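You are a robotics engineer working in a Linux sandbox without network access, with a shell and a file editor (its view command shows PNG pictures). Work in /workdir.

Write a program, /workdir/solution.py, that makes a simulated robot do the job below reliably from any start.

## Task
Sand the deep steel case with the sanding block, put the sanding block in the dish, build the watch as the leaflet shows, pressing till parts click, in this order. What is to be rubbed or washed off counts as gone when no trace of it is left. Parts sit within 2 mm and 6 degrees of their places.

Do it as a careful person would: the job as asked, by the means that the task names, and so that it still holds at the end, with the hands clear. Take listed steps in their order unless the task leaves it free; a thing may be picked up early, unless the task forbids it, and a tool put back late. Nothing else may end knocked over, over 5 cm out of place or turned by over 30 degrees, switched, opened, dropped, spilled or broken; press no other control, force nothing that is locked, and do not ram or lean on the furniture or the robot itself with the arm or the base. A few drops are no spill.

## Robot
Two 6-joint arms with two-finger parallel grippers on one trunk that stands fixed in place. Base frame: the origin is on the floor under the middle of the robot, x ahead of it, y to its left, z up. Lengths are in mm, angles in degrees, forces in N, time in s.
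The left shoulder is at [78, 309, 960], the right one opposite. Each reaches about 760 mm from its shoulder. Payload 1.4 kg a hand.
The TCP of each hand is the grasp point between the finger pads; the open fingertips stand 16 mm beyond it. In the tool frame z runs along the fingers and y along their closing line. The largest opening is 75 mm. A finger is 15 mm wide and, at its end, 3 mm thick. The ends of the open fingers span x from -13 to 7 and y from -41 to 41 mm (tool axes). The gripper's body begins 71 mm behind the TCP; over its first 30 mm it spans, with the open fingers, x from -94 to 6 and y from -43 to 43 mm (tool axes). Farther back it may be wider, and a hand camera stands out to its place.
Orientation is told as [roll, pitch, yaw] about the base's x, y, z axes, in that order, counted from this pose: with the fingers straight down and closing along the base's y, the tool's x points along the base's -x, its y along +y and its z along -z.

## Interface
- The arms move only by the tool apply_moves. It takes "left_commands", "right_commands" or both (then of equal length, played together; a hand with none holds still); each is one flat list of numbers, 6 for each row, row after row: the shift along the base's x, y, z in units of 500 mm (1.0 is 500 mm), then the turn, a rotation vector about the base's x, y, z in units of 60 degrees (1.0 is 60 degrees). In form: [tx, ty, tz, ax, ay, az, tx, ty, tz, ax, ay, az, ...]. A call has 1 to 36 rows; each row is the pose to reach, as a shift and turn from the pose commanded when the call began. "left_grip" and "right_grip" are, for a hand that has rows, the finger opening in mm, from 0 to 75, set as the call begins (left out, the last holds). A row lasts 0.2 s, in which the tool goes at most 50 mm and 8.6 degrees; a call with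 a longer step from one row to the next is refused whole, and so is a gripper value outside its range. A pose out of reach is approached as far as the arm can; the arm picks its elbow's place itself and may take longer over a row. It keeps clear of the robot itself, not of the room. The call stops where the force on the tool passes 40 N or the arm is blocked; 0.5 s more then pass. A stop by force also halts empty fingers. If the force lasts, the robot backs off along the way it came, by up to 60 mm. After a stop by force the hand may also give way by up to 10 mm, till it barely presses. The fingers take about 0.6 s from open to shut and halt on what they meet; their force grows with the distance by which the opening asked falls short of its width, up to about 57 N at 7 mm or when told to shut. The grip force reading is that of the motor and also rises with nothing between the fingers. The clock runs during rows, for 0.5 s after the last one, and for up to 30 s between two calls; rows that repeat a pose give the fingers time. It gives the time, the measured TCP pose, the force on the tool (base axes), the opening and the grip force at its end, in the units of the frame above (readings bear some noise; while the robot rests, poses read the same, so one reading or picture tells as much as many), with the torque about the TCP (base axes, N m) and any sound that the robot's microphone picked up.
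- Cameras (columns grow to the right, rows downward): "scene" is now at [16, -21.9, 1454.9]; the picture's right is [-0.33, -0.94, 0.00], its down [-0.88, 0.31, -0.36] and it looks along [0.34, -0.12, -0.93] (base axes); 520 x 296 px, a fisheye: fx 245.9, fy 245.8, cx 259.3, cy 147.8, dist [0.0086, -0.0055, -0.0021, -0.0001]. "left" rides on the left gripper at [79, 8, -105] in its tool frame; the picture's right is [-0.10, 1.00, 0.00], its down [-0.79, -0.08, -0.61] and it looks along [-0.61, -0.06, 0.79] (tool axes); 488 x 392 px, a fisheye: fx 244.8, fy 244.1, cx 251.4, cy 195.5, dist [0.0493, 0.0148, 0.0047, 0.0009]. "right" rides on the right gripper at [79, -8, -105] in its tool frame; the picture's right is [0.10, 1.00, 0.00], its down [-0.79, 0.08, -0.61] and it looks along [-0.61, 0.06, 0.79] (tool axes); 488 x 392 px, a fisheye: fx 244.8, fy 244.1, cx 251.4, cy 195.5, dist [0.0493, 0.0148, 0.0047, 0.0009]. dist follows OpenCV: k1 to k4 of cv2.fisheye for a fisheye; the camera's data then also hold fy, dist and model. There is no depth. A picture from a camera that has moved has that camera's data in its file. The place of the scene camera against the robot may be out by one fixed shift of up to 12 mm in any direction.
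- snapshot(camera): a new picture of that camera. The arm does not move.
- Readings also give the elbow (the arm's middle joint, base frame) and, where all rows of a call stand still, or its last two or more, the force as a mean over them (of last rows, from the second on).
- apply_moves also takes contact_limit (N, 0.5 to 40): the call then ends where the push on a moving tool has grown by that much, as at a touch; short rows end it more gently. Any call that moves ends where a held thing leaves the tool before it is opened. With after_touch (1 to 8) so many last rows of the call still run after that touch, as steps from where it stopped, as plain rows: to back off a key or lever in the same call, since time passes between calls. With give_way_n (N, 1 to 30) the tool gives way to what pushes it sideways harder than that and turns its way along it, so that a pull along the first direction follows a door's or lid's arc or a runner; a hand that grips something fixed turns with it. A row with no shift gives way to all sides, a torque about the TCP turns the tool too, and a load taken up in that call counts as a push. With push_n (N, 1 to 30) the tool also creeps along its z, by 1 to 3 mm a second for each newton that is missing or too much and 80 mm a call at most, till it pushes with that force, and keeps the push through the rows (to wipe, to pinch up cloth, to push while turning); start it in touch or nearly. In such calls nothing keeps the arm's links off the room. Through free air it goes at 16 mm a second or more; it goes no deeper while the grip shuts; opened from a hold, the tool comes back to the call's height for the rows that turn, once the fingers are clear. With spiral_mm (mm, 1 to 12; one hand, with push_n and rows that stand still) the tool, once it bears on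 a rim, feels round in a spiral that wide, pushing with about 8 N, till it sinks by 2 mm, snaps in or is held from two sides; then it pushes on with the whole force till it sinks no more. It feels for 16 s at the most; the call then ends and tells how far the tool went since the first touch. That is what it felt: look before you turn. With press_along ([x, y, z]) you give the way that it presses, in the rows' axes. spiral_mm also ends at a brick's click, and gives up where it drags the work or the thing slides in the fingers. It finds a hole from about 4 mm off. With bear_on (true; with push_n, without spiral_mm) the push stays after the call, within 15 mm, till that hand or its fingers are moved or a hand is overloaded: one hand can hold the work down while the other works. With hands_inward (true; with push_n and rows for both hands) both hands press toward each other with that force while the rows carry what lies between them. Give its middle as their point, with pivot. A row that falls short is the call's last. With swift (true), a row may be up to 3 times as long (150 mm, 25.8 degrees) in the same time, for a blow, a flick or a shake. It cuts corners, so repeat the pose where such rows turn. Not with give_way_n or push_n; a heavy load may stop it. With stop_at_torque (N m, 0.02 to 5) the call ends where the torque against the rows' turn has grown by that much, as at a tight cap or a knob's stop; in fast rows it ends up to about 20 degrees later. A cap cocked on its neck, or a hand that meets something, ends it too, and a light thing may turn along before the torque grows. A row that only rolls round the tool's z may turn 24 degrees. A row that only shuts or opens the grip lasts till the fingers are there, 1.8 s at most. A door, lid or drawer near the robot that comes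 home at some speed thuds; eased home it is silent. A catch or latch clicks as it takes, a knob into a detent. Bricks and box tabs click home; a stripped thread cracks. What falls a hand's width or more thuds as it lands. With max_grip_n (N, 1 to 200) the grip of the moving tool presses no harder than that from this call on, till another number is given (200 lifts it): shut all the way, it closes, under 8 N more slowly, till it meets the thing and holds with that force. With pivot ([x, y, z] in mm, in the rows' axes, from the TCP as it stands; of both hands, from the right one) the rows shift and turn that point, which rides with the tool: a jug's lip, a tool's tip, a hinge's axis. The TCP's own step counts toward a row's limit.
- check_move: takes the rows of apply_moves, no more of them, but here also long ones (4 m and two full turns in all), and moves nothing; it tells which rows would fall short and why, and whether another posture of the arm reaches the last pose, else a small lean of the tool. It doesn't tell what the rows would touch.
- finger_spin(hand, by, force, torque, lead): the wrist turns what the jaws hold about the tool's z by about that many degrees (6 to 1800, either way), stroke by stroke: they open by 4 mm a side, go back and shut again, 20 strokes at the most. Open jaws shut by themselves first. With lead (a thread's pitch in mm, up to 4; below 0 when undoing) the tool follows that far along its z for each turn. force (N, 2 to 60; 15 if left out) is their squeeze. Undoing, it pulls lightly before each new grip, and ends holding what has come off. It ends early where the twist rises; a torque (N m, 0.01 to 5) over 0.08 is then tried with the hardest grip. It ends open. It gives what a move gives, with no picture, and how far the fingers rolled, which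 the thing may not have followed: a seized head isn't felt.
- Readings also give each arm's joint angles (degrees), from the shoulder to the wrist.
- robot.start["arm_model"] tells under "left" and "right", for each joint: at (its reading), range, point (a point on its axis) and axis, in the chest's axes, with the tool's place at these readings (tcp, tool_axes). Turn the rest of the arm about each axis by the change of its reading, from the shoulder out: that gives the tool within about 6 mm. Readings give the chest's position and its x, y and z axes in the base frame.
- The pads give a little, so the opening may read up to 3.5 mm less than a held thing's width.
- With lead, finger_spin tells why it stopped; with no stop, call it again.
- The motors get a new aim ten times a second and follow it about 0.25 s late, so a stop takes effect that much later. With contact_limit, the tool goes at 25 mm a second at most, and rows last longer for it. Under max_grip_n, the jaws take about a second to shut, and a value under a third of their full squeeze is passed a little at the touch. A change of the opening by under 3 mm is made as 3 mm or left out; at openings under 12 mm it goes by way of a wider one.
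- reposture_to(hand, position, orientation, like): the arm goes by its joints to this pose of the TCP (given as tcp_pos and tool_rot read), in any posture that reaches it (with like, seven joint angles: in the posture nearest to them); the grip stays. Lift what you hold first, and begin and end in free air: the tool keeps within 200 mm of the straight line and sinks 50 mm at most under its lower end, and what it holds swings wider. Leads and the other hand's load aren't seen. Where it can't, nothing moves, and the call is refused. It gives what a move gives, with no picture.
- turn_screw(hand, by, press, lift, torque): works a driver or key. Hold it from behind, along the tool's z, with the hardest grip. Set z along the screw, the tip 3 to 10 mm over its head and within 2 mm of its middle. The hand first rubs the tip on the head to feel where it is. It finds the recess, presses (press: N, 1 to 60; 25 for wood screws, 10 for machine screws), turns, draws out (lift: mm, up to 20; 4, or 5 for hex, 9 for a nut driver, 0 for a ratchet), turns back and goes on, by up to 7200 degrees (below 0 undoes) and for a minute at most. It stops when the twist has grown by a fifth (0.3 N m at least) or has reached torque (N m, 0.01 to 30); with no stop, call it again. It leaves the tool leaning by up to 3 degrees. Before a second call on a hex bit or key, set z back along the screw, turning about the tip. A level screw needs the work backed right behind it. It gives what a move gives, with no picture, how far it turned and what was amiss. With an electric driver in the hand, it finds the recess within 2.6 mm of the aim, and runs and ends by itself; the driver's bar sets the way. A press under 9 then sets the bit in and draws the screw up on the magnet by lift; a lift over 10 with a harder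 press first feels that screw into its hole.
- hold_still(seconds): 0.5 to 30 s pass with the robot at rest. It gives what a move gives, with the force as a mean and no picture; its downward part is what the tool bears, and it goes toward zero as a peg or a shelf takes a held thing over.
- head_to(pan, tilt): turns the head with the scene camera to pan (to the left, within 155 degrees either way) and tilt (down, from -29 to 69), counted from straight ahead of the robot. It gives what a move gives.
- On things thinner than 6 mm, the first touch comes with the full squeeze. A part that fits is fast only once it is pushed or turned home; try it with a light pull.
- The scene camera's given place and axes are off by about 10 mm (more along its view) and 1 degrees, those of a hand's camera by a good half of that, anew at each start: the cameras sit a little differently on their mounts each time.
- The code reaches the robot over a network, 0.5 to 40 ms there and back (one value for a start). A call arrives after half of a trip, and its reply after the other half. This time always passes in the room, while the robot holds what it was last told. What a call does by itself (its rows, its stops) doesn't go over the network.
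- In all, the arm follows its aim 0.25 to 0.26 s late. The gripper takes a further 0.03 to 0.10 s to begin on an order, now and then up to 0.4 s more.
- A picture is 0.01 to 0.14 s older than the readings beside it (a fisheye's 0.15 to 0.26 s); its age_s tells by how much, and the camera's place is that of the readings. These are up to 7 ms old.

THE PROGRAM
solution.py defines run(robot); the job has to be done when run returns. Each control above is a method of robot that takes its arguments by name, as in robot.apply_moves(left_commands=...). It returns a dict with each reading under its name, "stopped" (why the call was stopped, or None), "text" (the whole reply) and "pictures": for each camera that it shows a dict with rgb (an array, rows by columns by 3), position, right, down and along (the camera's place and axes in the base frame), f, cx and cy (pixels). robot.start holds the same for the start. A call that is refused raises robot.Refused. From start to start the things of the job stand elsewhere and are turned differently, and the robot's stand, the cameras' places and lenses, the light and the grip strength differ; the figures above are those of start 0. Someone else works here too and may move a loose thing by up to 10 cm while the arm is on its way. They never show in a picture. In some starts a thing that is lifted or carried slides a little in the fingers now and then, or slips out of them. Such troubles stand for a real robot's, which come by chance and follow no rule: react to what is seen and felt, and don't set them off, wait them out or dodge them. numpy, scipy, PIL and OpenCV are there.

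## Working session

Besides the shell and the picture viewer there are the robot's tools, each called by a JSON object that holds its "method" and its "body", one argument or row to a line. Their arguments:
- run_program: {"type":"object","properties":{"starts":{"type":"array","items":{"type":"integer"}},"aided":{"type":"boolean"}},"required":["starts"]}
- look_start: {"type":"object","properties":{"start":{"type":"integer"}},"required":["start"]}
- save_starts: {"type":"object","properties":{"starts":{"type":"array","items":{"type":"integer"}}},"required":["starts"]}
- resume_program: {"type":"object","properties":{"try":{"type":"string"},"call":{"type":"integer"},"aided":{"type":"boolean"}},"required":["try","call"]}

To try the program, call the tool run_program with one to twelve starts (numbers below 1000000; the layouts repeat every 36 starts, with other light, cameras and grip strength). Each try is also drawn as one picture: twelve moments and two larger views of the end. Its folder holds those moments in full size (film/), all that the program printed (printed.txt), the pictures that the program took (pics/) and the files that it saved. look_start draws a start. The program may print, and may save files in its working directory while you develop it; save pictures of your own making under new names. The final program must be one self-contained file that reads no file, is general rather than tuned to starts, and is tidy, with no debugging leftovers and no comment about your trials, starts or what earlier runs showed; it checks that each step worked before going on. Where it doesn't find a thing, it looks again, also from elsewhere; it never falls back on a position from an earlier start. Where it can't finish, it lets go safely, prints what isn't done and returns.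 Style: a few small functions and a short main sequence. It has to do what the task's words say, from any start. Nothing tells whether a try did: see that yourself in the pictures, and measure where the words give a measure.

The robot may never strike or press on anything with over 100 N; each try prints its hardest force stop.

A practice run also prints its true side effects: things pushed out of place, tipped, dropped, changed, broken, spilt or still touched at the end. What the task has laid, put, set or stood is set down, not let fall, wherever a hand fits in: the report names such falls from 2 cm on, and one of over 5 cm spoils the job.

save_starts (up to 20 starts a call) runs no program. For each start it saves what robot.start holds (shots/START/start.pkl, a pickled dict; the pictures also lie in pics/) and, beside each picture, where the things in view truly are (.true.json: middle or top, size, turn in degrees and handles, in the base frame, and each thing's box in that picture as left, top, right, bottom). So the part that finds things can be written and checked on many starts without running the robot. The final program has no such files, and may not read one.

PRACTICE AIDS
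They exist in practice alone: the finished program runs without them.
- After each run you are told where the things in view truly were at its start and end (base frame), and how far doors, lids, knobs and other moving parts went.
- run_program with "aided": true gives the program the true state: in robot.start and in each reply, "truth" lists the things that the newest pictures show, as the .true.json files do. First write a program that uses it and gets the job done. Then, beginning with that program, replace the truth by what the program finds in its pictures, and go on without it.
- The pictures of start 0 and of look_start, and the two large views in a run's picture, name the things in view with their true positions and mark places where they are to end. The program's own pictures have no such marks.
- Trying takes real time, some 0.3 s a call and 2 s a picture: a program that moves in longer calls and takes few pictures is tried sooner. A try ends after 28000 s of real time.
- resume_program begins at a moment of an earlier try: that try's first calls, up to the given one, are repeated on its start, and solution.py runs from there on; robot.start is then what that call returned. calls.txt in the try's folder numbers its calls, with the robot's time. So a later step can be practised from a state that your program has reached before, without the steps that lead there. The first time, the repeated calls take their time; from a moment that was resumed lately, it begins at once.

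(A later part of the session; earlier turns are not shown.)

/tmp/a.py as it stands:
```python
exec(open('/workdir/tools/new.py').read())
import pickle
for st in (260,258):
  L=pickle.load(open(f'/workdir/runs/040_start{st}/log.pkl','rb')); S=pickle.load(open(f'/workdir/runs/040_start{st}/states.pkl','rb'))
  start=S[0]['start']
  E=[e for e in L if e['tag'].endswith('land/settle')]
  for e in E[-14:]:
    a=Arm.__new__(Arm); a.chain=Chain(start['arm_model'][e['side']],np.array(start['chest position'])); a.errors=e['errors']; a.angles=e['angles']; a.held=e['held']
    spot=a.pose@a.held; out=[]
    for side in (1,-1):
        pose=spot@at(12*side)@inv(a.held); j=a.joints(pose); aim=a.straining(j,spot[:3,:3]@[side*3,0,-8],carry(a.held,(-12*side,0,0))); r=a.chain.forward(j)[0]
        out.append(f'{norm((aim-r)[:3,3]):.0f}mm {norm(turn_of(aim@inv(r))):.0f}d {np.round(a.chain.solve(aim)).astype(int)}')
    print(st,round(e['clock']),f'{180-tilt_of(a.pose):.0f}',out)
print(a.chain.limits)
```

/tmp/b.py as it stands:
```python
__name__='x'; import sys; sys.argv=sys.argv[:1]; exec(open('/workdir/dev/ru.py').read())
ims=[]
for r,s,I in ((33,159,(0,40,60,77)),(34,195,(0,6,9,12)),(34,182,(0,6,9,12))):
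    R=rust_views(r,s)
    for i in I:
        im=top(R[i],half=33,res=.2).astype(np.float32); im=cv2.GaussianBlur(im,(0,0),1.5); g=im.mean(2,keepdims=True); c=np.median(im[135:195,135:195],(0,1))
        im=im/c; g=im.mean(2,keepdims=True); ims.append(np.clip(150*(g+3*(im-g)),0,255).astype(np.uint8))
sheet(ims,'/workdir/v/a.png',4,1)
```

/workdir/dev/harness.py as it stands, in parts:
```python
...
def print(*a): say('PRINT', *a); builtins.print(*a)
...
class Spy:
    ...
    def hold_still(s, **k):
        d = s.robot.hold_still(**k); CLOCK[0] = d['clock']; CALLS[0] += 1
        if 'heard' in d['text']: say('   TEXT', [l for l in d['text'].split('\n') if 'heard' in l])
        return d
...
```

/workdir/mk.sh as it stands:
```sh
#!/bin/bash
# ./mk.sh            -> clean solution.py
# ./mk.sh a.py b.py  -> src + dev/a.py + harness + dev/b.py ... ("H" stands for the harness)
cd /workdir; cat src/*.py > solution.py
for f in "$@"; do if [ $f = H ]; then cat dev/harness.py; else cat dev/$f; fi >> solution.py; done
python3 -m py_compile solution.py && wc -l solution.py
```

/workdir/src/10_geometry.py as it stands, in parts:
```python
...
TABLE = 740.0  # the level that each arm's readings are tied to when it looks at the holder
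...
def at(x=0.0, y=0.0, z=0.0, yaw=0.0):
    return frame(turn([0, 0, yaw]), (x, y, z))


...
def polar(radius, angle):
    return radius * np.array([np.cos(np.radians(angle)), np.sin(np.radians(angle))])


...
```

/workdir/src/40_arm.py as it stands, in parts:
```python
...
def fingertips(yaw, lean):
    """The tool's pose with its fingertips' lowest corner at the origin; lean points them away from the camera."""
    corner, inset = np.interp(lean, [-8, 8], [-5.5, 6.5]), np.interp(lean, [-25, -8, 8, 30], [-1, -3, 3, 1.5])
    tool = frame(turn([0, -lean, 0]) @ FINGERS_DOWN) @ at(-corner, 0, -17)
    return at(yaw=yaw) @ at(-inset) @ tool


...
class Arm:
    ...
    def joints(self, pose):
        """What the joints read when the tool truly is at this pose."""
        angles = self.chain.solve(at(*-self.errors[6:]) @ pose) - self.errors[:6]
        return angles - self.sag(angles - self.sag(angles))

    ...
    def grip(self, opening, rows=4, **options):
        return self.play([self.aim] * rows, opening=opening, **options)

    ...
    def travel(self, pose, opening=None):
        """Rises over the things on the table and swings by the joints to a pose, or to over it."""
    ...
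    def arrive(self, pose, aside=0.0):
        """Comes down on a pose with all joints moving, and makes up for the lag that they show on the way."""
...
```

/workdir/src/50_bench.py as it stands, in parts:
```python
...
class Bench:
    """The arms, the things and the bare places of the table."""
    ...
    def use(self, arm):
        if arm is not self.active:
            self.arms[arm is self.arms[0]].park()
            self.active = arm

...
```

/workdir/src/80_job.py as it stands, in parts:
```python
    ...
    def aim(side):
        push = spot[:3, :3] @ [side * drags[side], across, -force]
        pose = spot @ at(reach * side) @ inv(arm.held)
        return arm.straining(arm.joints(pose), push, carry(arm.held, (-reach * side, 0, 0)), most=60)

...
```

```bash
cd /workdir && cat src/70* src/80*
```

```text
# ------------------------------------------------------------------ looking around

OVERVIEW = [(-110, 0, 235), (-85, 70, 235), (-85, -70, 235), (-165, 0, 215), (-130, 105, 215), (-130, -105, 215)]
CLOSE_UP = [(-45, 35, 165), (-45, -35, 165)]
ALONG_LUGS = [(0, 75), (-30, 75), (-45, 100), (-60, 130)]
SURVEY = {"left": [(40, 130), (-70, 190), (-150, 40)], "right": [(-150, -130), (-130, -300), (0, -220)]}


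def look_at(bench, point, eyes=OVERVIEW, arms=None):
    """Takes a picture of a point with a hand's camera at one of these offsets from it."""
    camera = np.array([79, 0, -105])
    poses = np.array([frame(fingertips(yaw, lean)[:3, :3], np.add(point, eye)) @ at(*-camera)
                      for eye in eyes for yaw in range(-105, 106, 15) for lean in LEANS])
    x, y, z = ((inv(poses) @ [*point, 1])[:, :3] - camera).T
    astray = ((np.degrees(np.arctan2(-x, z)) - 14) / 6) ** 2 + (np.degrees(np.arctan2(y, z)) / 15) ** 2
    arm, index = cheapest(bench, poses, 75, astray, arms=arms or bench.loaded)
    bench.use(arm)
    arm.travel(poses[index], None if arm.load else 75)
    return bench.look(arm)


def find_holder(bench, arm):
    """Ties an arm's readings to the holder; gives the view that shows it."""
    middle = (450, 0, TABLE) if bench.holder.pose is None else bench.holder.middle
    for offset in ((0, 0, 0), (90, 0, 0), (20, 90, 0), (20, -90, 0)):
        view = look_at(bench, np.add(middle, offset), arms=[arm])
        if arm.tied:
            return view
    raise Trouble("the holder is not to be seen")


def survey(bench):
    """Looks over the table, with both arms unless one is loaded, and notes where the loose things lie."""
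    views = []
    for arm in bench.loaded or bench.arms:
        if not arm.tied:
            views.append(find_holder(bench, arm))
        views += [look_at(bench, carry(bench.holder.pose, (x, y, 0)), arms=[arm]) for x, y in SURVEY[arm.side]]
    for thing in bench.loose:
        if not bench.holding(thing):
            bench.detect(views, thing)


def search(bench, thing, anew=False):
    """Looks for a thing around its last place, then all over the table."""
    last = bench.holder.middle - (100, 0, 0) if thing.pose is None else thing.middle
    if anew:
        thing.pose = None
    for offset in ((0, 0), (-70, 70), (-70, -70), (50, 70), (50, -70)):
        view = look_at(bench, (*last[:2] + offset, TABLE))
        for tray in bench.trays:  # it may have been moved with the tray that it lies on
            if tray is not thing:
                bench.detect([view], tray)
        if bench.detect([view], thing):
            return
    thing.pose = None
    survey(bench)
    if thing.pose is None:
        raise Trouble(f"the {thing.name} is not to be seen")


# ------------------------------------------------------------------ handling

def persist(step, *arguments, tries=7):
    """Repeats a step that runs into trouble."""
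    for _ in range(tries):
        try:
            return step(*arguments)
        except (Trouble, ValueError, cv2.error) as trouble:  # the last two: a picture gave nothing to go by
            print(trouble)
    raise Defeat(f"{tries} tries have failed")


def settle(bench, arm, goal, point, within, below=0.0, aside=0.0):
    """Brings a point of the tool to the pose that goal() wants after a look, within so far along the holder's axes."""
    def miss():
        return carry(arm.pose, point) - carry(goal(), point)

    def near():
        return norm(miss() @ bench.holder.pose[:3, :3] / within) < 1 + attempt / 6

    bias = np.zeros(2)
    for attempt in range(10):
        arm.arrive(at(*-bias, -below) @ goal(), aside)
        bias = np.clip(bias + .4 * miss()[:2], -2, 2)
        if near() or attempt % 3 == 2:
            bench.look(arm)
            if near():
                return
    arm.insist(False, goal(), "does not get to its place")


def reach_for(bench, poses, opening, within, below=0.0, extra=0.0, skip=None):
    """Brings an empty hand to the best of these poses; gives the arm."""
    arm, index = cheapest(bench, poses, opening, extra, skip)
    bench.use(arm)
    arm.travel(poses[index], opening)
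    bench.look(arm)
    settle(bench, arm, lambda: poses[index], TIP, within, below)
    return arm


def hover(bench, thing, places, extra, then):
    """Brings the best hand over the thing and makes sure of where it lies; gives the arm and its hold."""
    watcher, searched = None, False
    for _ in range(6):
        arm, hold, _ = route(bench, thing, places, extra, then)
        gap = inv(arm.pose) @ thing.pose @ hold
        if arm is watcher and norm(turn_of(gap)) < 12 and apart(arm.pose, thing.pose @ hold) < 20:
            return arm, hold
        bench.use(arm)
        arm.travel(thing.pose @ hold, thing.width + 10)
        watcher = arm
        if not bench.detect([bench.look(arm)], thing) and not searched:
            search(bench, thing)
            watcher, searched = None, True
    raise Trouble(f"the {thing.name} does not stay where it was seen")


def take(bench, thing, places, extra, then):
    """Grips and lifts a thing with a hold that serves for one of the places."""
    if thing.pose is None:
        search(bench, thing)
    arm, hold = hover(bench, thing, places, extra, then)
    settle(bench, arm, lambda: thing.pose @ hold, TIP, (1.8, 1.8, 1.1 + thing.sink / 3))
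    if thing.sink:
        arm.rise(-thing.sink, 3)
    arm.grip(0, 8, max_grip_n=thing.force)
    if abs(arm.width - thing.width) > 3.5:
        arm.shunned.append(arm.pose)
        arm.grip(thing.width + 10)
        search(bench, thing, anew=True)
        raise Trouble(f"the fingers missed the {thing.name}")
    arm.load, arm.held = thing, inv(arm.pose) @ thing.pose
    arm.held[1, 3] -= carry(arm.held, thing.centre)[1]
    arm.rise(20, 6, thing.aside * thing.pose[:3, 0])
    bench.look(arm)


def land(bench, arm, base, place, within, below=0.0):
    """Lowers the load to a place on the base thing, aiming so far below it."""
    def goal():
        return base.pose @ place @ inv(arm.held)

    arm.travel(goal())
    if base not in bench.look(arm).things and base in bench.loose:
        search(bench, base)
        arm.travel(goal())
        bench.look(arm)
    settle(bench, arm, goal, arm.held[:3, 3], within, below, arm.load.aside * (base.pose @ place)[:3, 0])


def let_go(arm):
    thing, arm.load = arm.load, None
    thing.pose = arm.pose @ arm.held
    arm.grip(thing.width + 9, 5)
    arm.rise(8, 4)
    arm.rise(17)


def set_aside(bench, arm, spot):
    land(bench, arm, bench.holder, inv(bench.holder.pose) @ spot, 3.5, 4)
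    let_go(arm)


def fetch(bench, thing, base, places, extra=0.0, then=()):
    """Gets the thing into a hand that reaches one of the places on the base thing; gives the arm and the place."""
    for _ in range(4):
        if not bench.holding(thing):
            take(bench, thing, base.pose @ places, extra, then)
        arm, _, goal = route(bench, thing, base.pose @ places, extra)
        if isinstance(goal, int):
            return arm, places[goal]
        set_aside(bench, arm, goal)
    raise Trouble(f"no hand gets the {thing.name} to the {base.name}")


def lay_down(bench, thing):
    """Lays a thing on a free spot of the table."""
    arm, place = fetch(bench, thing, bench.holder, inv(bench.holder.pose) @ free_spots(bench, thing))
    set_aside(bench, arm, bench.holder.pose @ place)


def press(bench, part, pads, opening):
    """Presses a part into its seat, harder and harder, with the fingertips at one of these frames on the seat."""
    seat = bench.case.pose @ part.seat
    poses = np.array([seat @ pad @ fingertips(0, lean) for pad in pads for lean in LEANS])
    arm = reach_for(bench, poses, opening, (1.8, 1.8, 3.5), -.8, skip=part)
    touch, point = arm.aim, carry(inv(arm.pose), seat[:3, 3])
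    for force, step in ((5, 8), (11, 8), (17, 8), (23, 20), (31, 45), (39, 45)):
        free = arm.play([arm.straining(arm.angles, -force * UP, point)] * 2, step)
        if bench.clicks or not free:
            break
    if free:
        arm.play([touch], 10)
    arm.rise(25)


def pinch(bench, part, yaws, twist=0.0):
    """Closes the fingers lightly round the top of the case, which centres the part on it, and turns it by twist."""
    seat = bench.case.pose @ part.seat
    poses = np.array([seat @ at(z=-.5, yaw=yaw) @ fingertips(0, lean) for yaw in yaws for lean in LEANS])
    arm = reach_for(bench, poses, 56, (1.4, 1.4, 2), skip=part)
    arm.grip(0, 8, max_grip_n=8)
    turned = inv(arm.pose) @ seat @ at(0, 0, -2, twist) @ inv(seat) @ arm.pose
    if twist:
        arm.play([arm.aim @ between(np.eye(4), turned, share) for share in (.25, .5, .75, 1, 1)])
    arm.grip(56, 5)
    arm.rise(25)


# ------------------------------------------------------------------ the job

def turns(place, step=30):
    return np.array([place @ at(yaw=yaw) for yaw in range(0, 360, step)])


IN_DISH = turns(at(z=DISH_FLOOR))
FLOOR_MAP = np.dstack([*np.mgrid[-18:18:.5, -18:18:.5], np.full((72, 72), FLOOR)])
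QUARTERS = (45, -45, -135, 135)
# The block is tipped, so that the flat of its sole bears on the rim in one quarter: its edges would catch.
ON_RIM = np.array([turns(at(yaw=angle) @ at(20.3, 0, RIM) @ frame(turn([0, 5, 0])) @ at(-4)) for angle in QUARTERS])


def watch_case(bench, sides=(1, -1)):
    """Measures how the case is turned in the holder, from one of these ends of it; gives the view."""
    place = bench.case.pose[:3, 3]
    view = look_at(bench, place, [(x, side * y, 165) for x, y in ALONG_LUGS for side in sides])
    bench.case.pose = turned_to_lugs(view, bench.case, at(*place, yaw_of(bench.holder.pose)))
    bench.locate_case(view)
    return view


def rust_left(bench):
    """By how many per cent the brownest patch of the case's floor is browner than the floor at large."""
    view = watch_case(bench)
    pixels, eye = view.project(carry(bench.case.pose, FLOOR_MAP)), carry(inv(bench.case.pose), view.pose[:3, 3])
    at_rim = FLOOR_MAP + eye * (RIM - FLOOR) / eye[2]
    shown = view.shows(pixels) & (norm(np.array([FLOOR_MAP, at_rim])[..., :2], axis=3).max(0) < 15)
    if shown.sum() < 1000:
        arm = bench.active
        arm.insist(False, arm.pose, "does not see into the case")
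    if view.sample(pixels, view.materials["yellow"])[shown].mean() > .7:
        raise Defeat("the case has left its holder")
    brown = np.log(view.sample(pixels).clip(1)) @ (100, 0, -100)
    patches = gaussian_filter(brown * shown, 5)[shown] / gaussian_filter(1.0 * shown, 5)[shown]
    return patches.max() - np.median(patches)


def rub(arm, spot, strokes=40, force=8.0, reach=13.0):
    """Strokes the block along its length about the spot where it lies.

    The soft arm drags it by a sideways force, which is corrected by where each stroke ends.
    """
    def aim(side):
        push = spot[:3, :3] @ [side * drags[side], across, -force]
        pose = spot @ at(reach * side) @ inv(arm.held)
        return arm.straining(arm.joints(pose), push, carry(arm.held, (-reach * side, 0, 0)), most=60)

    sole, drags, across = arm.held[:3, 3], {1: .35 * force, -1: .35 * force}, 0.0
    on_rim = arm.play([arm.straining(arm.angles, -force * UP, sole)] * 2, 12)
    spot = frame(spot[:3, :3], carry(arm.pose, sole))
    for side in [1, -1] * (strokes // 2):
        if on_rim:
            free = arm.play([aim(side)] * 2, 35)
            x, y, _ = carry(inv(spot) @ arm.pose, sole)
            on_rim = free and abs(x) < 2 * reach and abs(y) < reach
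            drags[side] = np.clip(drags[side] + .05 * (reach - side * x), 1, .7 * force)
            across -= .04 * y
    arm.play([arm.read] * 2, 20)
    arm.rise(20)
    arm.insist(on_rim, arm.pose, "lost its way on the rim")


def sand_quarter(bench, quarter):
    """Sands one quarter of the case with a hold that leaves the arm some reach to spare."""
    arm = bench.holding(bench.block)
    if arm and carry(inv(arm.held), TIP)[2] < 4:  # the block has slid so far that the fingers would touch the case
        lay_down(bench, bench.block)
    farther = at(x=10) @ ON_RIM
    radial = (ON_RIM[quarter, :, :2, 0] @ polar(1, QUARTERS[quarter])) ** 2
    later = [*bench.case.pose @ farther, bench.dish.pose @ IN_DISH]
    arm, place = fetch(bench, bench.block, bench.case, farther[quarter], radial, later)
    place = at(x=-10) @ place @ at(-carry(inv(arm.held), TIP)[0])
    land(bench, arm, bench.case, place, (2.5, 2.5, 4), 1.5)
    rub(arm, bench.case.pose @ place)


def sand(bench):
    """Sands for one more round than it takes till no rust shows, for its last traces are too faint for the camera."""
    clean = 0
    for _ in range(5):
        for quarter in np.repeat(range(len(QUARTERS)), 2):
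            persist(sand_quarter, bench, quarter)
        left = persist(rust_left, bench)
        clean += left < 6.5
        if clean == 2:
            return
    if left > 13:
        raise Defeat("the rust does not come off")


def clear_dish(bench):
    """Lays a strap that is in the way on the bare table."""
    if bench.dish.pose is None:
        search(bench, bench.dish)
    for strap in [strap for strap in bench.straps if strap.pose is not None]:
        points = carry(inv(bench.dish.pose) @ strap.pose, strap.edges[:, :3])
        if bench.holding(strap) or (norm(points[:, :2], axis=1) < 36).any():
            lay_down(bench, strap)


def block_in_dish(bench):
    view = look_at(bench, bench.dish.middle)
    return bench.detect([view], bench.block) and apart(bench.block.pose, bench.dish.pose) < 20


def put_block_away(bench):
    if bench.dish.pose is None:
        search(bench, bench.dish)
    if bench.holding(bench.block) or not block_in_dish(bench):
        arm, place = fetch(bench, bench.block, bench.dish, IN_DISH)
        land(bench, arm, bench.dish, place, 3.5, 4)
        let_go(arm)
        if not block_in_dish(bench):
            raise Trouble("the block is not in the dish")


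def lay_on_case(bench, part, places, within, extra=0.0):
    """Lets a part go just over one of these places on the case."""
    arm, place = fetch(bench, part, bench.case, at(z=part.drop) @ places, extra)
    land(bench, arm, bench.case, place, within)
    let_go(arm)
    part.pose = bench.case.pose @ at(z=-part.drop) @ place
    return bench.look(arm)


def drop_in(bench, part, places):
    """The ring and the dial lie loose on the floor of the case."""
    view = lay_on_case(bench, part, places, (.9, .9, 2.5))
    for eye in CLOSE_UP + [None]:
        if part in view.things and bench.seated(part, part.pose):
            return bench.fitted(part)
        view = look_at(bench, part.middle, [eye] if eye else OVERVIEW)
    search(bench, part, anew=True)
    raise Trouble(f"the {part.name} is not in its seat")


def fit_dial(bench):
    watch_case(bench)
    drop_in(bench, bench.dial, bench.dial.seat[None])


def at_seat(bench, part):
    return part.pose is not None and not bench.holding(part) and apart(part.pose, bench.case.pose @ part.seat) < 8


def click_in(bench, part, pad_sets, opening):
    """Presses a part that lies at its seat till it clicks; tells whether it did, else notes where it lies."""
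    for pads in pad_sets:
        if not bench.clicks and at_seat(bench, part):
            press(bench, part, pads, opening)
    if not bench.clicks:
        bench.detect([look_at(bench, bench.case.middle)], part)
        return False
    bench.fitted(part)
    return True


def fit_cover(bench, part, height, opening):
    """The glass and the bezel are not gripped again on the case, which would lift it, but nudged to its middle."""
    if not at_seat(bench, part):
        lay_on_case(bench, part, turns(part.seat), (.8, .8, 1.6))
    if not click_in(bench, part, [turns(at(z=height), 15)], opening):
        for yaws in (range(-60, -29, 15), range(30, 61, 15)):
            if at_seat(bench, part):
                pinch(bench, part, yaws)
        raise Trouble(f"the {part.name} did not click")


def straighten(bench, side):
    """Turns the case by its bezel till the lugs at this end point along the bar that is to bear the strap."""
    for _ in range(4):
        watch_case(bench, [side])
        askew = yaw_of(inv(bench.holder.pose) @ bench.case.pose)
        if abs(askew) < 2.7 or bench.loaded:
            return
        pinch(bench, bench.bezel, range(0, 360, 15), -askew)


def strap_pads(rise):
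    """One fingertip goes on the strap; the other, higher by rise, goes on the glass and keeps the case from tipping."""
    slope = frame(turn([0, np.degrees(np.arcsin(rise / 40.6)), 0]))
    return [at(9, 0, 5.3, swing) @ slope @ at(-20.3, yaw=yaw) for swing in range(-12, 13, 6) for yaw in (90, -90)]


def fit_strap(bench, strap):
    straighten(bench, np.sign(strap.seat[1, 3]))
    rolls = np.array([0, 7, -7, 14, -14])
    if not bench.clicks:
        places = strap.seat @ np.array([frame(turn([roll, 0, 0])) for roll in rolls])
        lay_on_case(bench, strap, places, (.45, 1, 2.5), abs(rolls) / 2)
    if not click_in(bench, strap, [strap_pads(11), strap_pads(12.5)], 38):
        raise Trouble(f"the {strap.name} did not click")


def finish(bench, arm):
    """Sets down what the hand still holds, if need be right where it is, and takes the hand away."""
    try:
        if arm.load:
            persist(lay_down, bench, arm.load, tries=3)
    except Defeat:
        if arm.load:
            arm.play([at(z=TABLE - arm.lowest(arm.pose)) @ arm.aim], 5, contact_limit=10)
            let_go(arm)
    arm.park()


def run(robot):
    bench = Bench(robot)
    steps = [("finding the things", survey),
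             ("clearing the dish", clear_dish),
             ("sanding the case", sand),
             ("putting the block in the dish", put_block_away),
             ("fitting the ring", drop_in, bench.ring, turns(bench.ring.seat)),
             ("fitting the dial", fit_dial),
             ("fitting the glass", fit_cover, bench.glass, 5, 8),
             ("fitting the bezel", fit_cover, bench.bezel, 6.8, 39),
             ("fitting the buckle strap", fit_strap, bench.buckle),
             ("fitting the tail strap", fit_strap, bench.tail),
             ("making sure that the block is still in the dish", put_block_away)]
    for number, (_, step, *arguments) in enumerate(steps):
        try:
            persist(step, bench, *arguments)
        except Defeat as failure:
            print(f"{failure}; not done: {', '.join(name for name, *_ in steps[number:])}")
            break
    for arm in bench.arms:
        try:
            persist(finish, bench, arm, tries=3)
        except Defeat as failure:
            print(f"{failure}; not done: taking the {arm.side} hand away")
```

```bash
cd /workdir && cat dev/harness.py dev/nosand.py dev/e_drift.py; cat ev st lg rs
```

```text
# ================================================================== DEV HARNESS
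import resource, pickle, builtins, functools, time, traceback
np.set_printoptions(linewidth=220, suppress=True, formatter={'float': lambda x: f'{x:g}'})
_out = open('log.txt', 'w'); LOG = []; TRUTH = {}; CLOCK = [0]; DEPTH = [0]; BENCH = []; SPY = []; QUIET = [True]; CALLS = [0]
def r1(x): return np.round(x, 1)
def r2(x): return np.round(x, 2)
def say(*a): builtins.print(f'{CLOCK[0]:6.1f}', ' ' * DEPTH[0], *a, file=_out, flush=True)
def print(*a): say('PRINT', *a); builtins.print(*a)
def P(T):
    h = BENCH[0].holder.pose if BENCH else None; p = T[:3, 3] - (0 if T[2, 3] < 300 else (0, 0, TABLE) if h is None else h[:3, 3])
    return f'({p[0]:.1f} {p[1]:.1f} {p[2]:.1f} y{yaw_of(T):.1f} t{min(tilt_of(T),180-tilt_of(T)):.1f})'
def show(x):
    if isinstance(x, Thing): return x.name
    if isinstance(x, Arm): return x.side
    if isinstance(x, View): return f'#{getattr(x,"index","?")}'
    if isinstance(x, np.ndarray): return P(x) if x.shape == (4, 4) else str(r2(x)) if x.size < 8 else '.'
    if isinstance(x, (list, tuple)): return '[' + ' '.join(map(show, x)) + ']' if len(x) < 5 else '.'
    if isinstance(x, (float, np.floating)): return f'{x:.2f}'
    return str(x) if isinstance(x, (int, str, bool, np.bool_, type(None))) else '.'
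def traced(f, name, quiet=False):
    @functools.wraps(f)
    def g(*a, **k):
        if not quiet: say('>', name, *[show(x) for x in a if show(x) != '.'], f'@{CALLS[0]}')
        DEPTH[0] += 1
        try: r = f(*a, **k)
        except Exception as e: DEPTH[0] -= 1; say('!', name, repr(e)); raise
        DEPTH[0] -= 1
        if quiet: say('=', name, *[show(x) for x in a if show(x) != '.'], '->', show(r))
        elif r is not None: say('<', name, show(r))
        return r
    return g
NAMES = {'holder': 'deep steel case', 'case': 'deep steel case', 'parts board': 'watch parts board', 'dial': 'dial movement', 'glass': 'domed watch glass', 'bezel': 'fluted bezel'}
MID = {'glass': 2.6, 'movement ring': 2.25, 'dial': 3.6, 'bezel': 3.5, 'sanding block': 11, 'dish': 7.2, 'parts board': 9.5, 'strap rest': 8.5}
def true_text(name, pose=None):
    t = SPY[0].seen.get(NAMES.get(name, name))
    if not t or 'centre' not in t: return ''
    if pose is None or not HOLDER or BENCH[0].holder.pose is None: return f"T[{t['centre'][0]:.0f} {t['centre'][1]:.0f} {t['foot_top_z'][0]-740:.0f}..{t['foot_top_z'][1]-740:.0f} yaw {t.get('yaw')} tilt {t.get('tilt')}]"
    mid = carry(pose, {'tail strap': (56.7, 0, 1.8), 'buckle strap': (42.7, 0, 2), 'case': (2.2, 0, 5.9)}.get(name, (0, 0, MID.get(name, 0))))
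    rel = np.array(t['centre']) - HOLDER[0]; err = mid - BENCH[0].holder.pose[:3, 3] - rel
    dy = wrap(yaw_of(pose) - t.get('yaw', 0) - {'dial': 90, 'case': 90, 'buckle strap': 180}.get(name, 0))
    if name not in ('dial', 'tail strap', 'buckle strap'): dy = (dy + 90) % 180 - 90
    ytxt = '' if name in ('glass', 'bezel', 'movement ring') else f' {dy:.1f}d'
    return f"T[{rel[0]:.0f} {rel[1]:.0f} {t['foot_top_z'][0]-740:.0f}..{t['foot_top_z'][1]-740:.0f} y{t.get('yaw'):.0f} t{t.get('tilt'):.0f}] E[{err[0]:.1f} {err[1]:.1f} {err[2]:.1f}{ytxt}]"
HOLDER = []
class Spy:
    def __init__(s, robot): s.robot = robot; s.start = robot.start; s.Refused = robot.Refused; s.truth(robot.start); SPY.append(s)
    def truth(s, d):
        s.seen = {t['name']: t for t in d.get('truth') or [] if 'centre' in t or 'top' in t}; TRUTH.update(s.seen)
        c = s.seen.get('deep steel case')
        if c and not HOLDER: HOLDER.append(np.array([round((c['centre'][0] - 22) / 50) * 50 + 19.8, round(c['centre'][1] / 50) * 50, 740]))
    def snapshot(s, **k):
        d = s.robot.snapshot(**k); s.truth(d); CALLS[0] += 1; return d
    def hold_still(s, **k):
        d = s.robot.hold_still(**k); CLOCK[0] = d['clock']; CALLS[0] += 1
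        if 'heard' in d['text']: say('   TEXT', [l for l in d['text'].split('\n') if 'heard' in l])
        return d
    def apply_moves(s, **k):
        if CLOCK[0] > CLOCK_LIMIT: raise RuntimeError('clock limit')
        d = s.robot.apply_moves(**k); CLOCK[0] = d['clock']; s.last = d; CALLS[0] += 1
        extra = [l for l in d['text'].split('\n') if not l.startswith(('left_', 'right_', 'chest', 'head', 'clock', 'left joints', 'right joints', 'stops so far')) and 'joints allow' not in l]
        side = 'left' if 'left_commands' in k else 'right'
        if extra: say('   TEXT', extra, d[side + '_wrist_force'], 'width', d[side + '_grip_width'])
        return d
_look = Arm.look
def look(s, *a, **k):
    v = _look(s, *a, **k); v.index = len(LOG); st = [f.name for f in traceback.extract_stack()]
    v.entry = dict(pic=v.picture, side=s.side, read=s.read, errors=s.errors, angles=s.angles, mount=s.mount, width=s.width, balance=s.balance, aim=s.aim,
        truth=dict(s.robot.seen), clock=CLOCK[0], tag='/'.join(n for n in st[-14:] if n in TAGS), load=s.load and s.load.name, held=s.held, fits=[], pose=v.pose,
        things={t.name: t.pose for t in BENCH[0].things})
    LOG.append(v.entry); return v
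Arm.look = look
_fit = View.fit
def fit(s, thing, guess, *a, **k):
    r = _fit(s, thing, guess, *a, **k); q, pose, _ = r
    if hasattr(s, 'entry'):
        s.entry['fits'].append((thing.name, guess, pose, q, s.pose)); d = inv(guess) @ pose; s.last_fit = (q, d)
    return r
View.fit = fit
_init = Bench.__init__
def init(s, robot): BENCH.append(s); _init(s, robot)
Bench.__init__ = init
def dtext(d): return f'{r1(d[:3,3])}{r1(turn_of(d))}'
_blook = Bench.look
def blook(s, arm):
    e0 = arm.pose; h0 = arm.held; v = _blook(s, arm); F = v.entry['fits']; h = [f for f in F if f[0] == 'holder']
    v.entry.update(pose=v.pose, balance=v.balance)
    if arm.load: F = [f for f in F if f[0] == arm.load.name]
    txt = f'look #{v.index} {arm.side} {P(arm.pose @ at(z=16))} holder {max([f[3] for f in h], default=0):.2f} shift {r1(arm.pose[:3,3]-e0[:3,3])}'
    if arm.load: txt += f' | load q {F[-1][3]:.2f} d {dtext(inv(h0) @ arm.held)} at {P(arm.load.pose)} {true_text(arm.load.name, arm.load.pose)}'
    say(txt); return v
Bench.look = blook
_bfit = Bench.fit; SCORES = []
def bfit(s, view, thing, guess, *a):
    r = _bfit(s, view, thing, guess, *a); r[1] is None or SCORES.append((r[0], view.last_fit[0] if hasattr(view, 'last_fit') else 0, r[1], view.index)); return r
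Bench.fit = bfit
_detect = Bench.detect
def detect(s, views, thing, anywhere=True):
    del SCORES[:]; old = thing.pose; r = _detect(s, views, thing, anywhere); S = sorted(SCORES, key=lambda f: -f[0])
    if S and not anywhere and not any(n in [f.name for f in traceback.extract_stack()] for n in ('take', 'land', 'lay_on_case')) : pass
    elif S and not anywhere and norm(thing.middle - BENCH[0].active.pose[:3, 3]) > 60: pass
    elif S:
        nxt = [f[0] for f in S if apart(f[2], S[0][2]) > 10][:1]
        say(f'  detect {thing.name} {"any" if anywhere else ""} {"ok" if r else "NO"} #{S[0][3]} {S[0][0]:.2f} q {S[0][1]:.2f} next {r2(nxt)} {P(S[0][2])}', true_text(thing.name, S[0][2]))
    else: say(f'  detect {thing.name} nothing')
    return r
Bench.detect = detect
_wc = watch_case
def watch_case(b, *a):
    v = _wc(b, *a); say('  case', P(b.case.pose), true_text('case', b.case.pose)); return v
_arrive = Arm.arrive
def arrive(s, pose, *a):
    _arrive(s, pose, *a); say('  arrive', r1((s.pose @ at(z=16))[:3, 3] - (pose @ at(z=16))[:3, 3]), 'F', SPY[0].last[s.side + '_wrist_force'])
Arm.arrive = arrive
_route = route
def route(bench, thing, *a):
    t = time.process_time(); arm, hold, goal = _route(bench, thing, *a)
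    say(f'route {thing.name} {arm.side} tool {P(thing.pose @ hold)} lean {-np.degrees(np.arcsin(hold[2,0])):.0f} goal {show(goal)} cpu {time.process_time()-t:.1f}'); return arm, hold, goal
TAGS = 'survey search look_at hover take land let_go set_aside fetch press rust_left rub sand_quarter sand clear_dish put_block_away drop_in click_in pinch fit_cover straighten fit_strap finish'.split()
for _n in TAGS:
    if _n in globals() and _n not in ('look_at', 'hover', 'fetch'): globals()[_n] = traced(globals()[_n], _n)
TAGS += ['settle', 'lay_on_case']
_rl = rust_left
def rust_left(*a):
    m = _rl(*a); b = BENCH[0]; arm = b.holding(b.block); say('RUST', r1(m), 'tip', arm and r1(carry(inv(arm.held), TIP))); return m
_play = Arm.play
def play(s, aims, *a, **k):
    r = _play(s, aims, *a, **k)
    L = traceback.sys._getframe(1).f_locals
    if traceback.sys._getframe(1).f_code.co_name == 'rub' and 'side' in L and aims[0] is not L.get('_') and a[0] != 20:
        rel = inv(L['spot']) @ s.pose @ s.held
        say('stroke', r1(rel[:3, 3]), r1(turn_of(rel))[:2], r1(L['across']), r1(L['drags'][L['side']]), 'end', L['side'], SPY[0].last[s.side + '_wrist_force'])
    return r
Arm.play = play
def tr(tag):
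    S = SPY[0].seen; out = []
    for n in ('deep steel case', 'dial movement', 'domed watch glass', 'fluted bezel', 'buckle strap', 'tail strap'):
        t = S.get(n)
        if t and HOLDER and norm((t['centre'] - HOLDER[0])[:2]) < (100 if 'strap' in n else 30):
            c = np.subtract(t['centre'], HOLDER[0]); z = np.subtract(t['foot_top_z'], 740)
            out.append(f"{n.split()[0 if 'strap' in n or 'dial' in n else -1]} {c[0]:.0f},{c[1]:.0f} y{t['yaw']:.0f} t{t['tilt']:.0f} z{z[0]:.0f}..{z[1]:.0f}")
    say('TR', tag, ' | '.join(out))
_press = press
def press(b, part, *a):
    tr('before'); _press(b, part, *a); b.active.look(); tr(f'after clicks {b.clicks}')
STATES = []; STEP = [0]; _persist = persist
def state_of(b):
    return dict(call=CALLS[0], step=STEP[0], clock=CLOCK[0], holder=HOLDER[:], start=b.start0, bare=np.packbits(b.bare), active=b.active and b.active.side,
        loose=[t.name for t in b.parts], things={t.name: {k: v for k, v in vars(t).items() if k in ('pose', 'fitted')} for t in b.things},
        arms=[{k: (v and v.name if k == 'load' else list(v) if isinstance(v, list) else v) for k, v in vars(a).items() if k not in ('robot', 'chain')} for a in b.arms])
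def persist(step, *a, **k):
    if [f.name for f in traceback.extract_stack()].count('persist') > 1 or traceback.extract_stack()[-2].name != 'run': return _persist(step, *a, **k)
    STEP[0] += 1
    if RESUME and STEP[0] < RESUME['step']: return
    if STEP[0] > LAST_STEP: return
    STATES.append(state_of(BENCH[0])); say(f'STEP {STEP[0]} @{CALLS[0]}')
    return _persist(step, *a, **k)
RESUME = None; LAST_STEP = 99; CLOCK_LIMIT = 2600
_init2 = Bench.__init__
def init2(s, robot):
    if not RESUME:
        s.start0 = {k: v for k, v in robot.start.items() if k in ('arm_model', 'chest position')}; return _init2(s, robot)
    R = RESUME; robot.start = {**robot.start, **R['start'], 'pictures': {'left': 0, 'right': 0}}; s.start0 = R['start']
    f, n = Arm.find_mount, Arm.note; Arm.find_mount = lambda a, p: None; Arm.note = lambda a, r: setattr(a, 'read', None)
    _init2(s, robot); Arm.find_mount, Arm.note = f, n
    T = {t.name: t for t in s.things}; HOLDER[:] = R['holder']; CALLS[0] = R['call']; CLOCK[0] = R['clock']
    for n, d in R['things'].items(): vars(T[n]).update(d)
    for a, d in zip(s.arms, R['arms']): vars(a).update({'clicks': 0, 'lags': [], **d}); a.load = a.load and T[a.load]
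    s.parts = [T[n] for n in R['loose']]; s.bare = np.unpackbits(R['bare'])[:s.bare.size].reshape(s.bare.shape); s.active = next((a for a in s.arms if a.side == R['active']), None)
Bench.__init__ = init2
_run = run
def run(robot):
    t = time.process_time()
    try: _run(Spy(robot))
    except Exception: say(traceback.format_exc()); builtins.print('CRASH', traceback.format_exc().splitlines()[-1])
    finally:
        say('END cpu', time.process_time() - t)
        say('MAXRSS MB', resource.getrusage(resource.RUSAGE_SELF).ru_maxrss // 1024)
        pickle.dump(LOG, open('log.pkl', 'wb')); pickle.dump(STATES, open('states.pkl', 'wb'))

def sand(bench): pass
def run(robot):
    b=Bench(robot); arm=b.arms[1]; b.use(arm)
    for bearing,yaw in ((48,-40),(20,0)):
      for e in (70,55,48,43,39,35,31):
        lo,hi=300,600
        for _ in range(12):
            r=(lo+hi)/2; pose=at(*(polar(r,bearing)+(60,-300)),TABLE+50)@fingertips(yaw,8)
            a=arm.joints(pose)[2]
            lo,hi=(r,hi) if e<a<500 else (lo,r)
        try:
            arm.travel(pose,46); arm.arrive(pose)
        except Trouble as t: print(e,t); continue
        p0=arm.read[:3,3]; out=[np.round(p0-arm.aim[:3,3],1), np.round(arm.pose[:3,3]-pose[:3,3],1)]
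        arm.note(robot.hold_still(seconds=.6)); out.append(np.round(arm.read[:3,3]-p0,1))
        for w in (30,46,30):
            arm.grip(w,8); out.append(np.round(arm.read[:3,3]-p0,1))
        print(bearing,e,round(r),np.round(arm.angles[2]),*out)
#!/bin/bash
# ev RUN START... : events
r=$1; shift
for s in "$@"; do echo "== $s"; grep "${P:-TR\|TEXT\|PRINT\|STEP}" $(printf "runs/%03d_start%d/log.txt" $((10#$r)) $s) | sed 's/  */ /g; s/\.0 / /g; s/\.0,/,/g' | cut -c1-${W:-170}; done
#!/bin/bash
# st RUN START... : strokes and rust
r=$1; shift
for s in "$@"; do echo == $s; grep '> sand_q\|RUST\|stroke\|PRINT\|TEXT' $(printf "runs/%03d_start%d/log.txt" $((10#$r)) $s) | sed 's/  */ /g' | python3 -c "
import sys,re
for l in sys.stdin:
    m=re.search(r'stroke \[(\S+) (\S+) (\S+)\] \[(\S+) (\S+)\] (\S+) (\S+) end (\S+)',l)
    if m: print('%.0f,%.0f(%s)'%(float(m[1]),float(m[2]),m[7]),end=' ') if '${V:-}' else 0
    else: print(l.strip()[:150])
"; done
#!/bin/bash
# lg run start 'pattern' nlines [occurrence] [exclude]
f=$(printf "/workdir/runs/%03d_start%d/log.txt" $((10#$1)) $2)
n=$(grep -n -- "$3" $f | sed -n "${5:-1}p" | cut -d: -f1)
tail -n +$n $f | grep -v -- "${6:-^zzz}" | head -${4:-30} | sed 's/  */ /g; s/\.0 / /g; s/-0 /0 /g' | cut -c1-${W:-200}
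#!/bin/bash
# ./rs RUN START STEP [LAST_STEP] : append the saved state to solution.py (after ./mk.sh ... H) and tell the call number
cd /workdir; python3 - "$@" <<'P'
import sys,pickle,zlib,base64
run,start,step=map(int,sys.argv[1:4]); S=[s for s in pickle.load(open(f'runs/{run:03d}_start{start}/states.pkl','rb')) if s['step']==step][0]
open('solution.py','a').write(f"\nimport zlib,base64\nRESUME=pickle.loads(zlib.decompress(base64.b64decode({base64.b64encode(zlib.compress(pickle.dumps(S)))!r})))\nLAST_STEP={sys.argv[4] if len(sys.argv)>4 else 99}\n")
print(f'try {run:03d}_start{start} call',S['call'])
P
```

```bash
cd /workdir && cat runs/044*/printed.txt | head -80; ls runs | tail -12
```

```text
48 70 467 70.0 [-0.3 -1.2 -3. ] [ 0.5 -0.1 -0.7] [-0.1  0.   0. ] [-0.2  0.   0. ] [-0.2  0.   0.1] [-0.3  0.1  0.2]
48 55 496 56.0 [-2.  -1.2 -2.3] [-1.1 -1.4 -1.1] [0.2 0.3 0.3] [0.7 0.1 0.4] [1.2 0.3 2.7] [1.2 0.5 2.8]
48 48 507 49.0 [-1.  -1.  -2.6] [-0.6 -0.9 -2. ] [ 0.1 -0.1 -0.2] [0.6 0.6 3.3] [1.5 1.4 4.9] [-0.2 -0.2  1. ]
48 43 513 44.0 [-1.  -2.3 -3.9] [-0.5 -1.  -1.4] [0.  0.  0.1] [0.3 1.  0.9] [0.5 1.2 1. ] [0.4 1.3 1.1]
48 39 518 40.0 [-0.2 -2.  -3.3] [ 1.3 -0.6  0. ] [0. 0. 0.] [-0.4  0.8  1.4] [-0.1  1.1  1.1] [-1.   0.3  0.3]
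48 35 521 36.0 [-0.6 -2.7 -4.1] [-0.1 -1.4 -1.7] [0.2 0.2 0.3] [0.5 1.5 3. ] [-0.7  0.3  0.6] [0.3 1.9 4.6]
48 31 525 31.0 [0.6 1.3 2.3] [0.4 0.7 0.6] [0.1 0.  0. ] [0.  0.  0.5] [-0.5 -1.   0.1] [ 0.2 -0.6 -0.7]
20 70 459 70.0 [-0.4 -1.6 -2.4] [ 0.6 -0.7  0.3] [-0.6  0.7 -0.1] [-0.6  0.7  0. ] [-0.4  0.7 -0.8] [-0.5  0.4 -1.2]
20 55 488 55.0 [-1.5  0.5 -2.1] [0.  1.  0.7] [-0.1 -0.1 -0.1] [ 0.  -0.8 -1.2] [ 0.  -0.6 -1.4] [ 0.8 -0.2  2.5]
20 48 498 49.0 [-1.4 -0.6 -2.9] [ 0.1  0.2 -0.1] [0. 0. 0.] [-0.7  0.4 -0.6] [-0.5  0.2  0.3] [-0.4  0.   0.4]
20 43 505 44.0 [-1.1 -0.5 -2. ] [0.8 0.6 2.6] [0.1 0.  0.1] [-0.4  0.1 -0.6] [-0.7 -0.2 -1.5] [-0.4 -0.3 -0.9]
20 39 509 40.0 [-1.4 -0.9 -2.1] [-0.2  0.3  0.4] [0.  0.1 0.1] [ 0.5 -0.1  0.2] [ 0.5 -0.5 -0.8] [ 0.  -0.2 -1.2]
20 35 513 38.0 [-0.4 -0.1 -1.9] [0.6 0.6 3.8] [-0.1 -0.1  0. ] [-1.8 -0.7 -1.3] [-1.5 -0.8 -0.6] [-1.2 -0.3 -0.5]
20 31 516 31.0 [0.3 0.6 2. ] [1.3 0.5 4.2] [ 0.2 -0.1  0.3] [-1.4 -0.1 -2.5] [-0.2  0.2 -1.6] [-0.2  0.2 -1.6]
041_start253
041_start260
041_start269
041_start284
042_start291
042_start293
042_start306
042_start307
042_start311
042_start322
043_start322
044_start322
```

```bash
cd /workdir && cat > dev/e_drift.py <<'E'

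def run(robot):
    b=Bench(robot); arm=b.arms[1]; b.use(arm)
    for bearing,yaw in ((48,-40),(20,0)):
      for e in (55,48,40,35):
        lo,hi=300,600
        for _ in range(12):
            r=(lo+hi)/2; pose=at(*(polar(r,bearing)+(60,-300)),TABLE+50)@fingertips(yaw,8)
            a=arm.joints(pose)[2]
            lo,hi=(r,hi) if e<a<500 else (lo,r)
        for rows in (1,8):
            try:
                arm.travel(pose,46); arm.arrive(pose)
            except Trouble as t: print(e,t); continue
            p0=arm.read[:3,3]; out=[np.round(p0-arm.aim[:3,3],1), '|']
            for w in (0,46,0,46):
                t0=robot.hold_still(seconds=.5)['clock']
                arm.grip(w,rows,max_grip_n=12); out+=[np.round(arm.read[:3,3]-p0,1),round(arm.width),round(robot.hold_still(seconds=.5)['clock']-t0-.5,1)]
            print(bearing,e,rows,*out)
E
./mk.sh e_drift.py
```

```text
1603 solution.py
```

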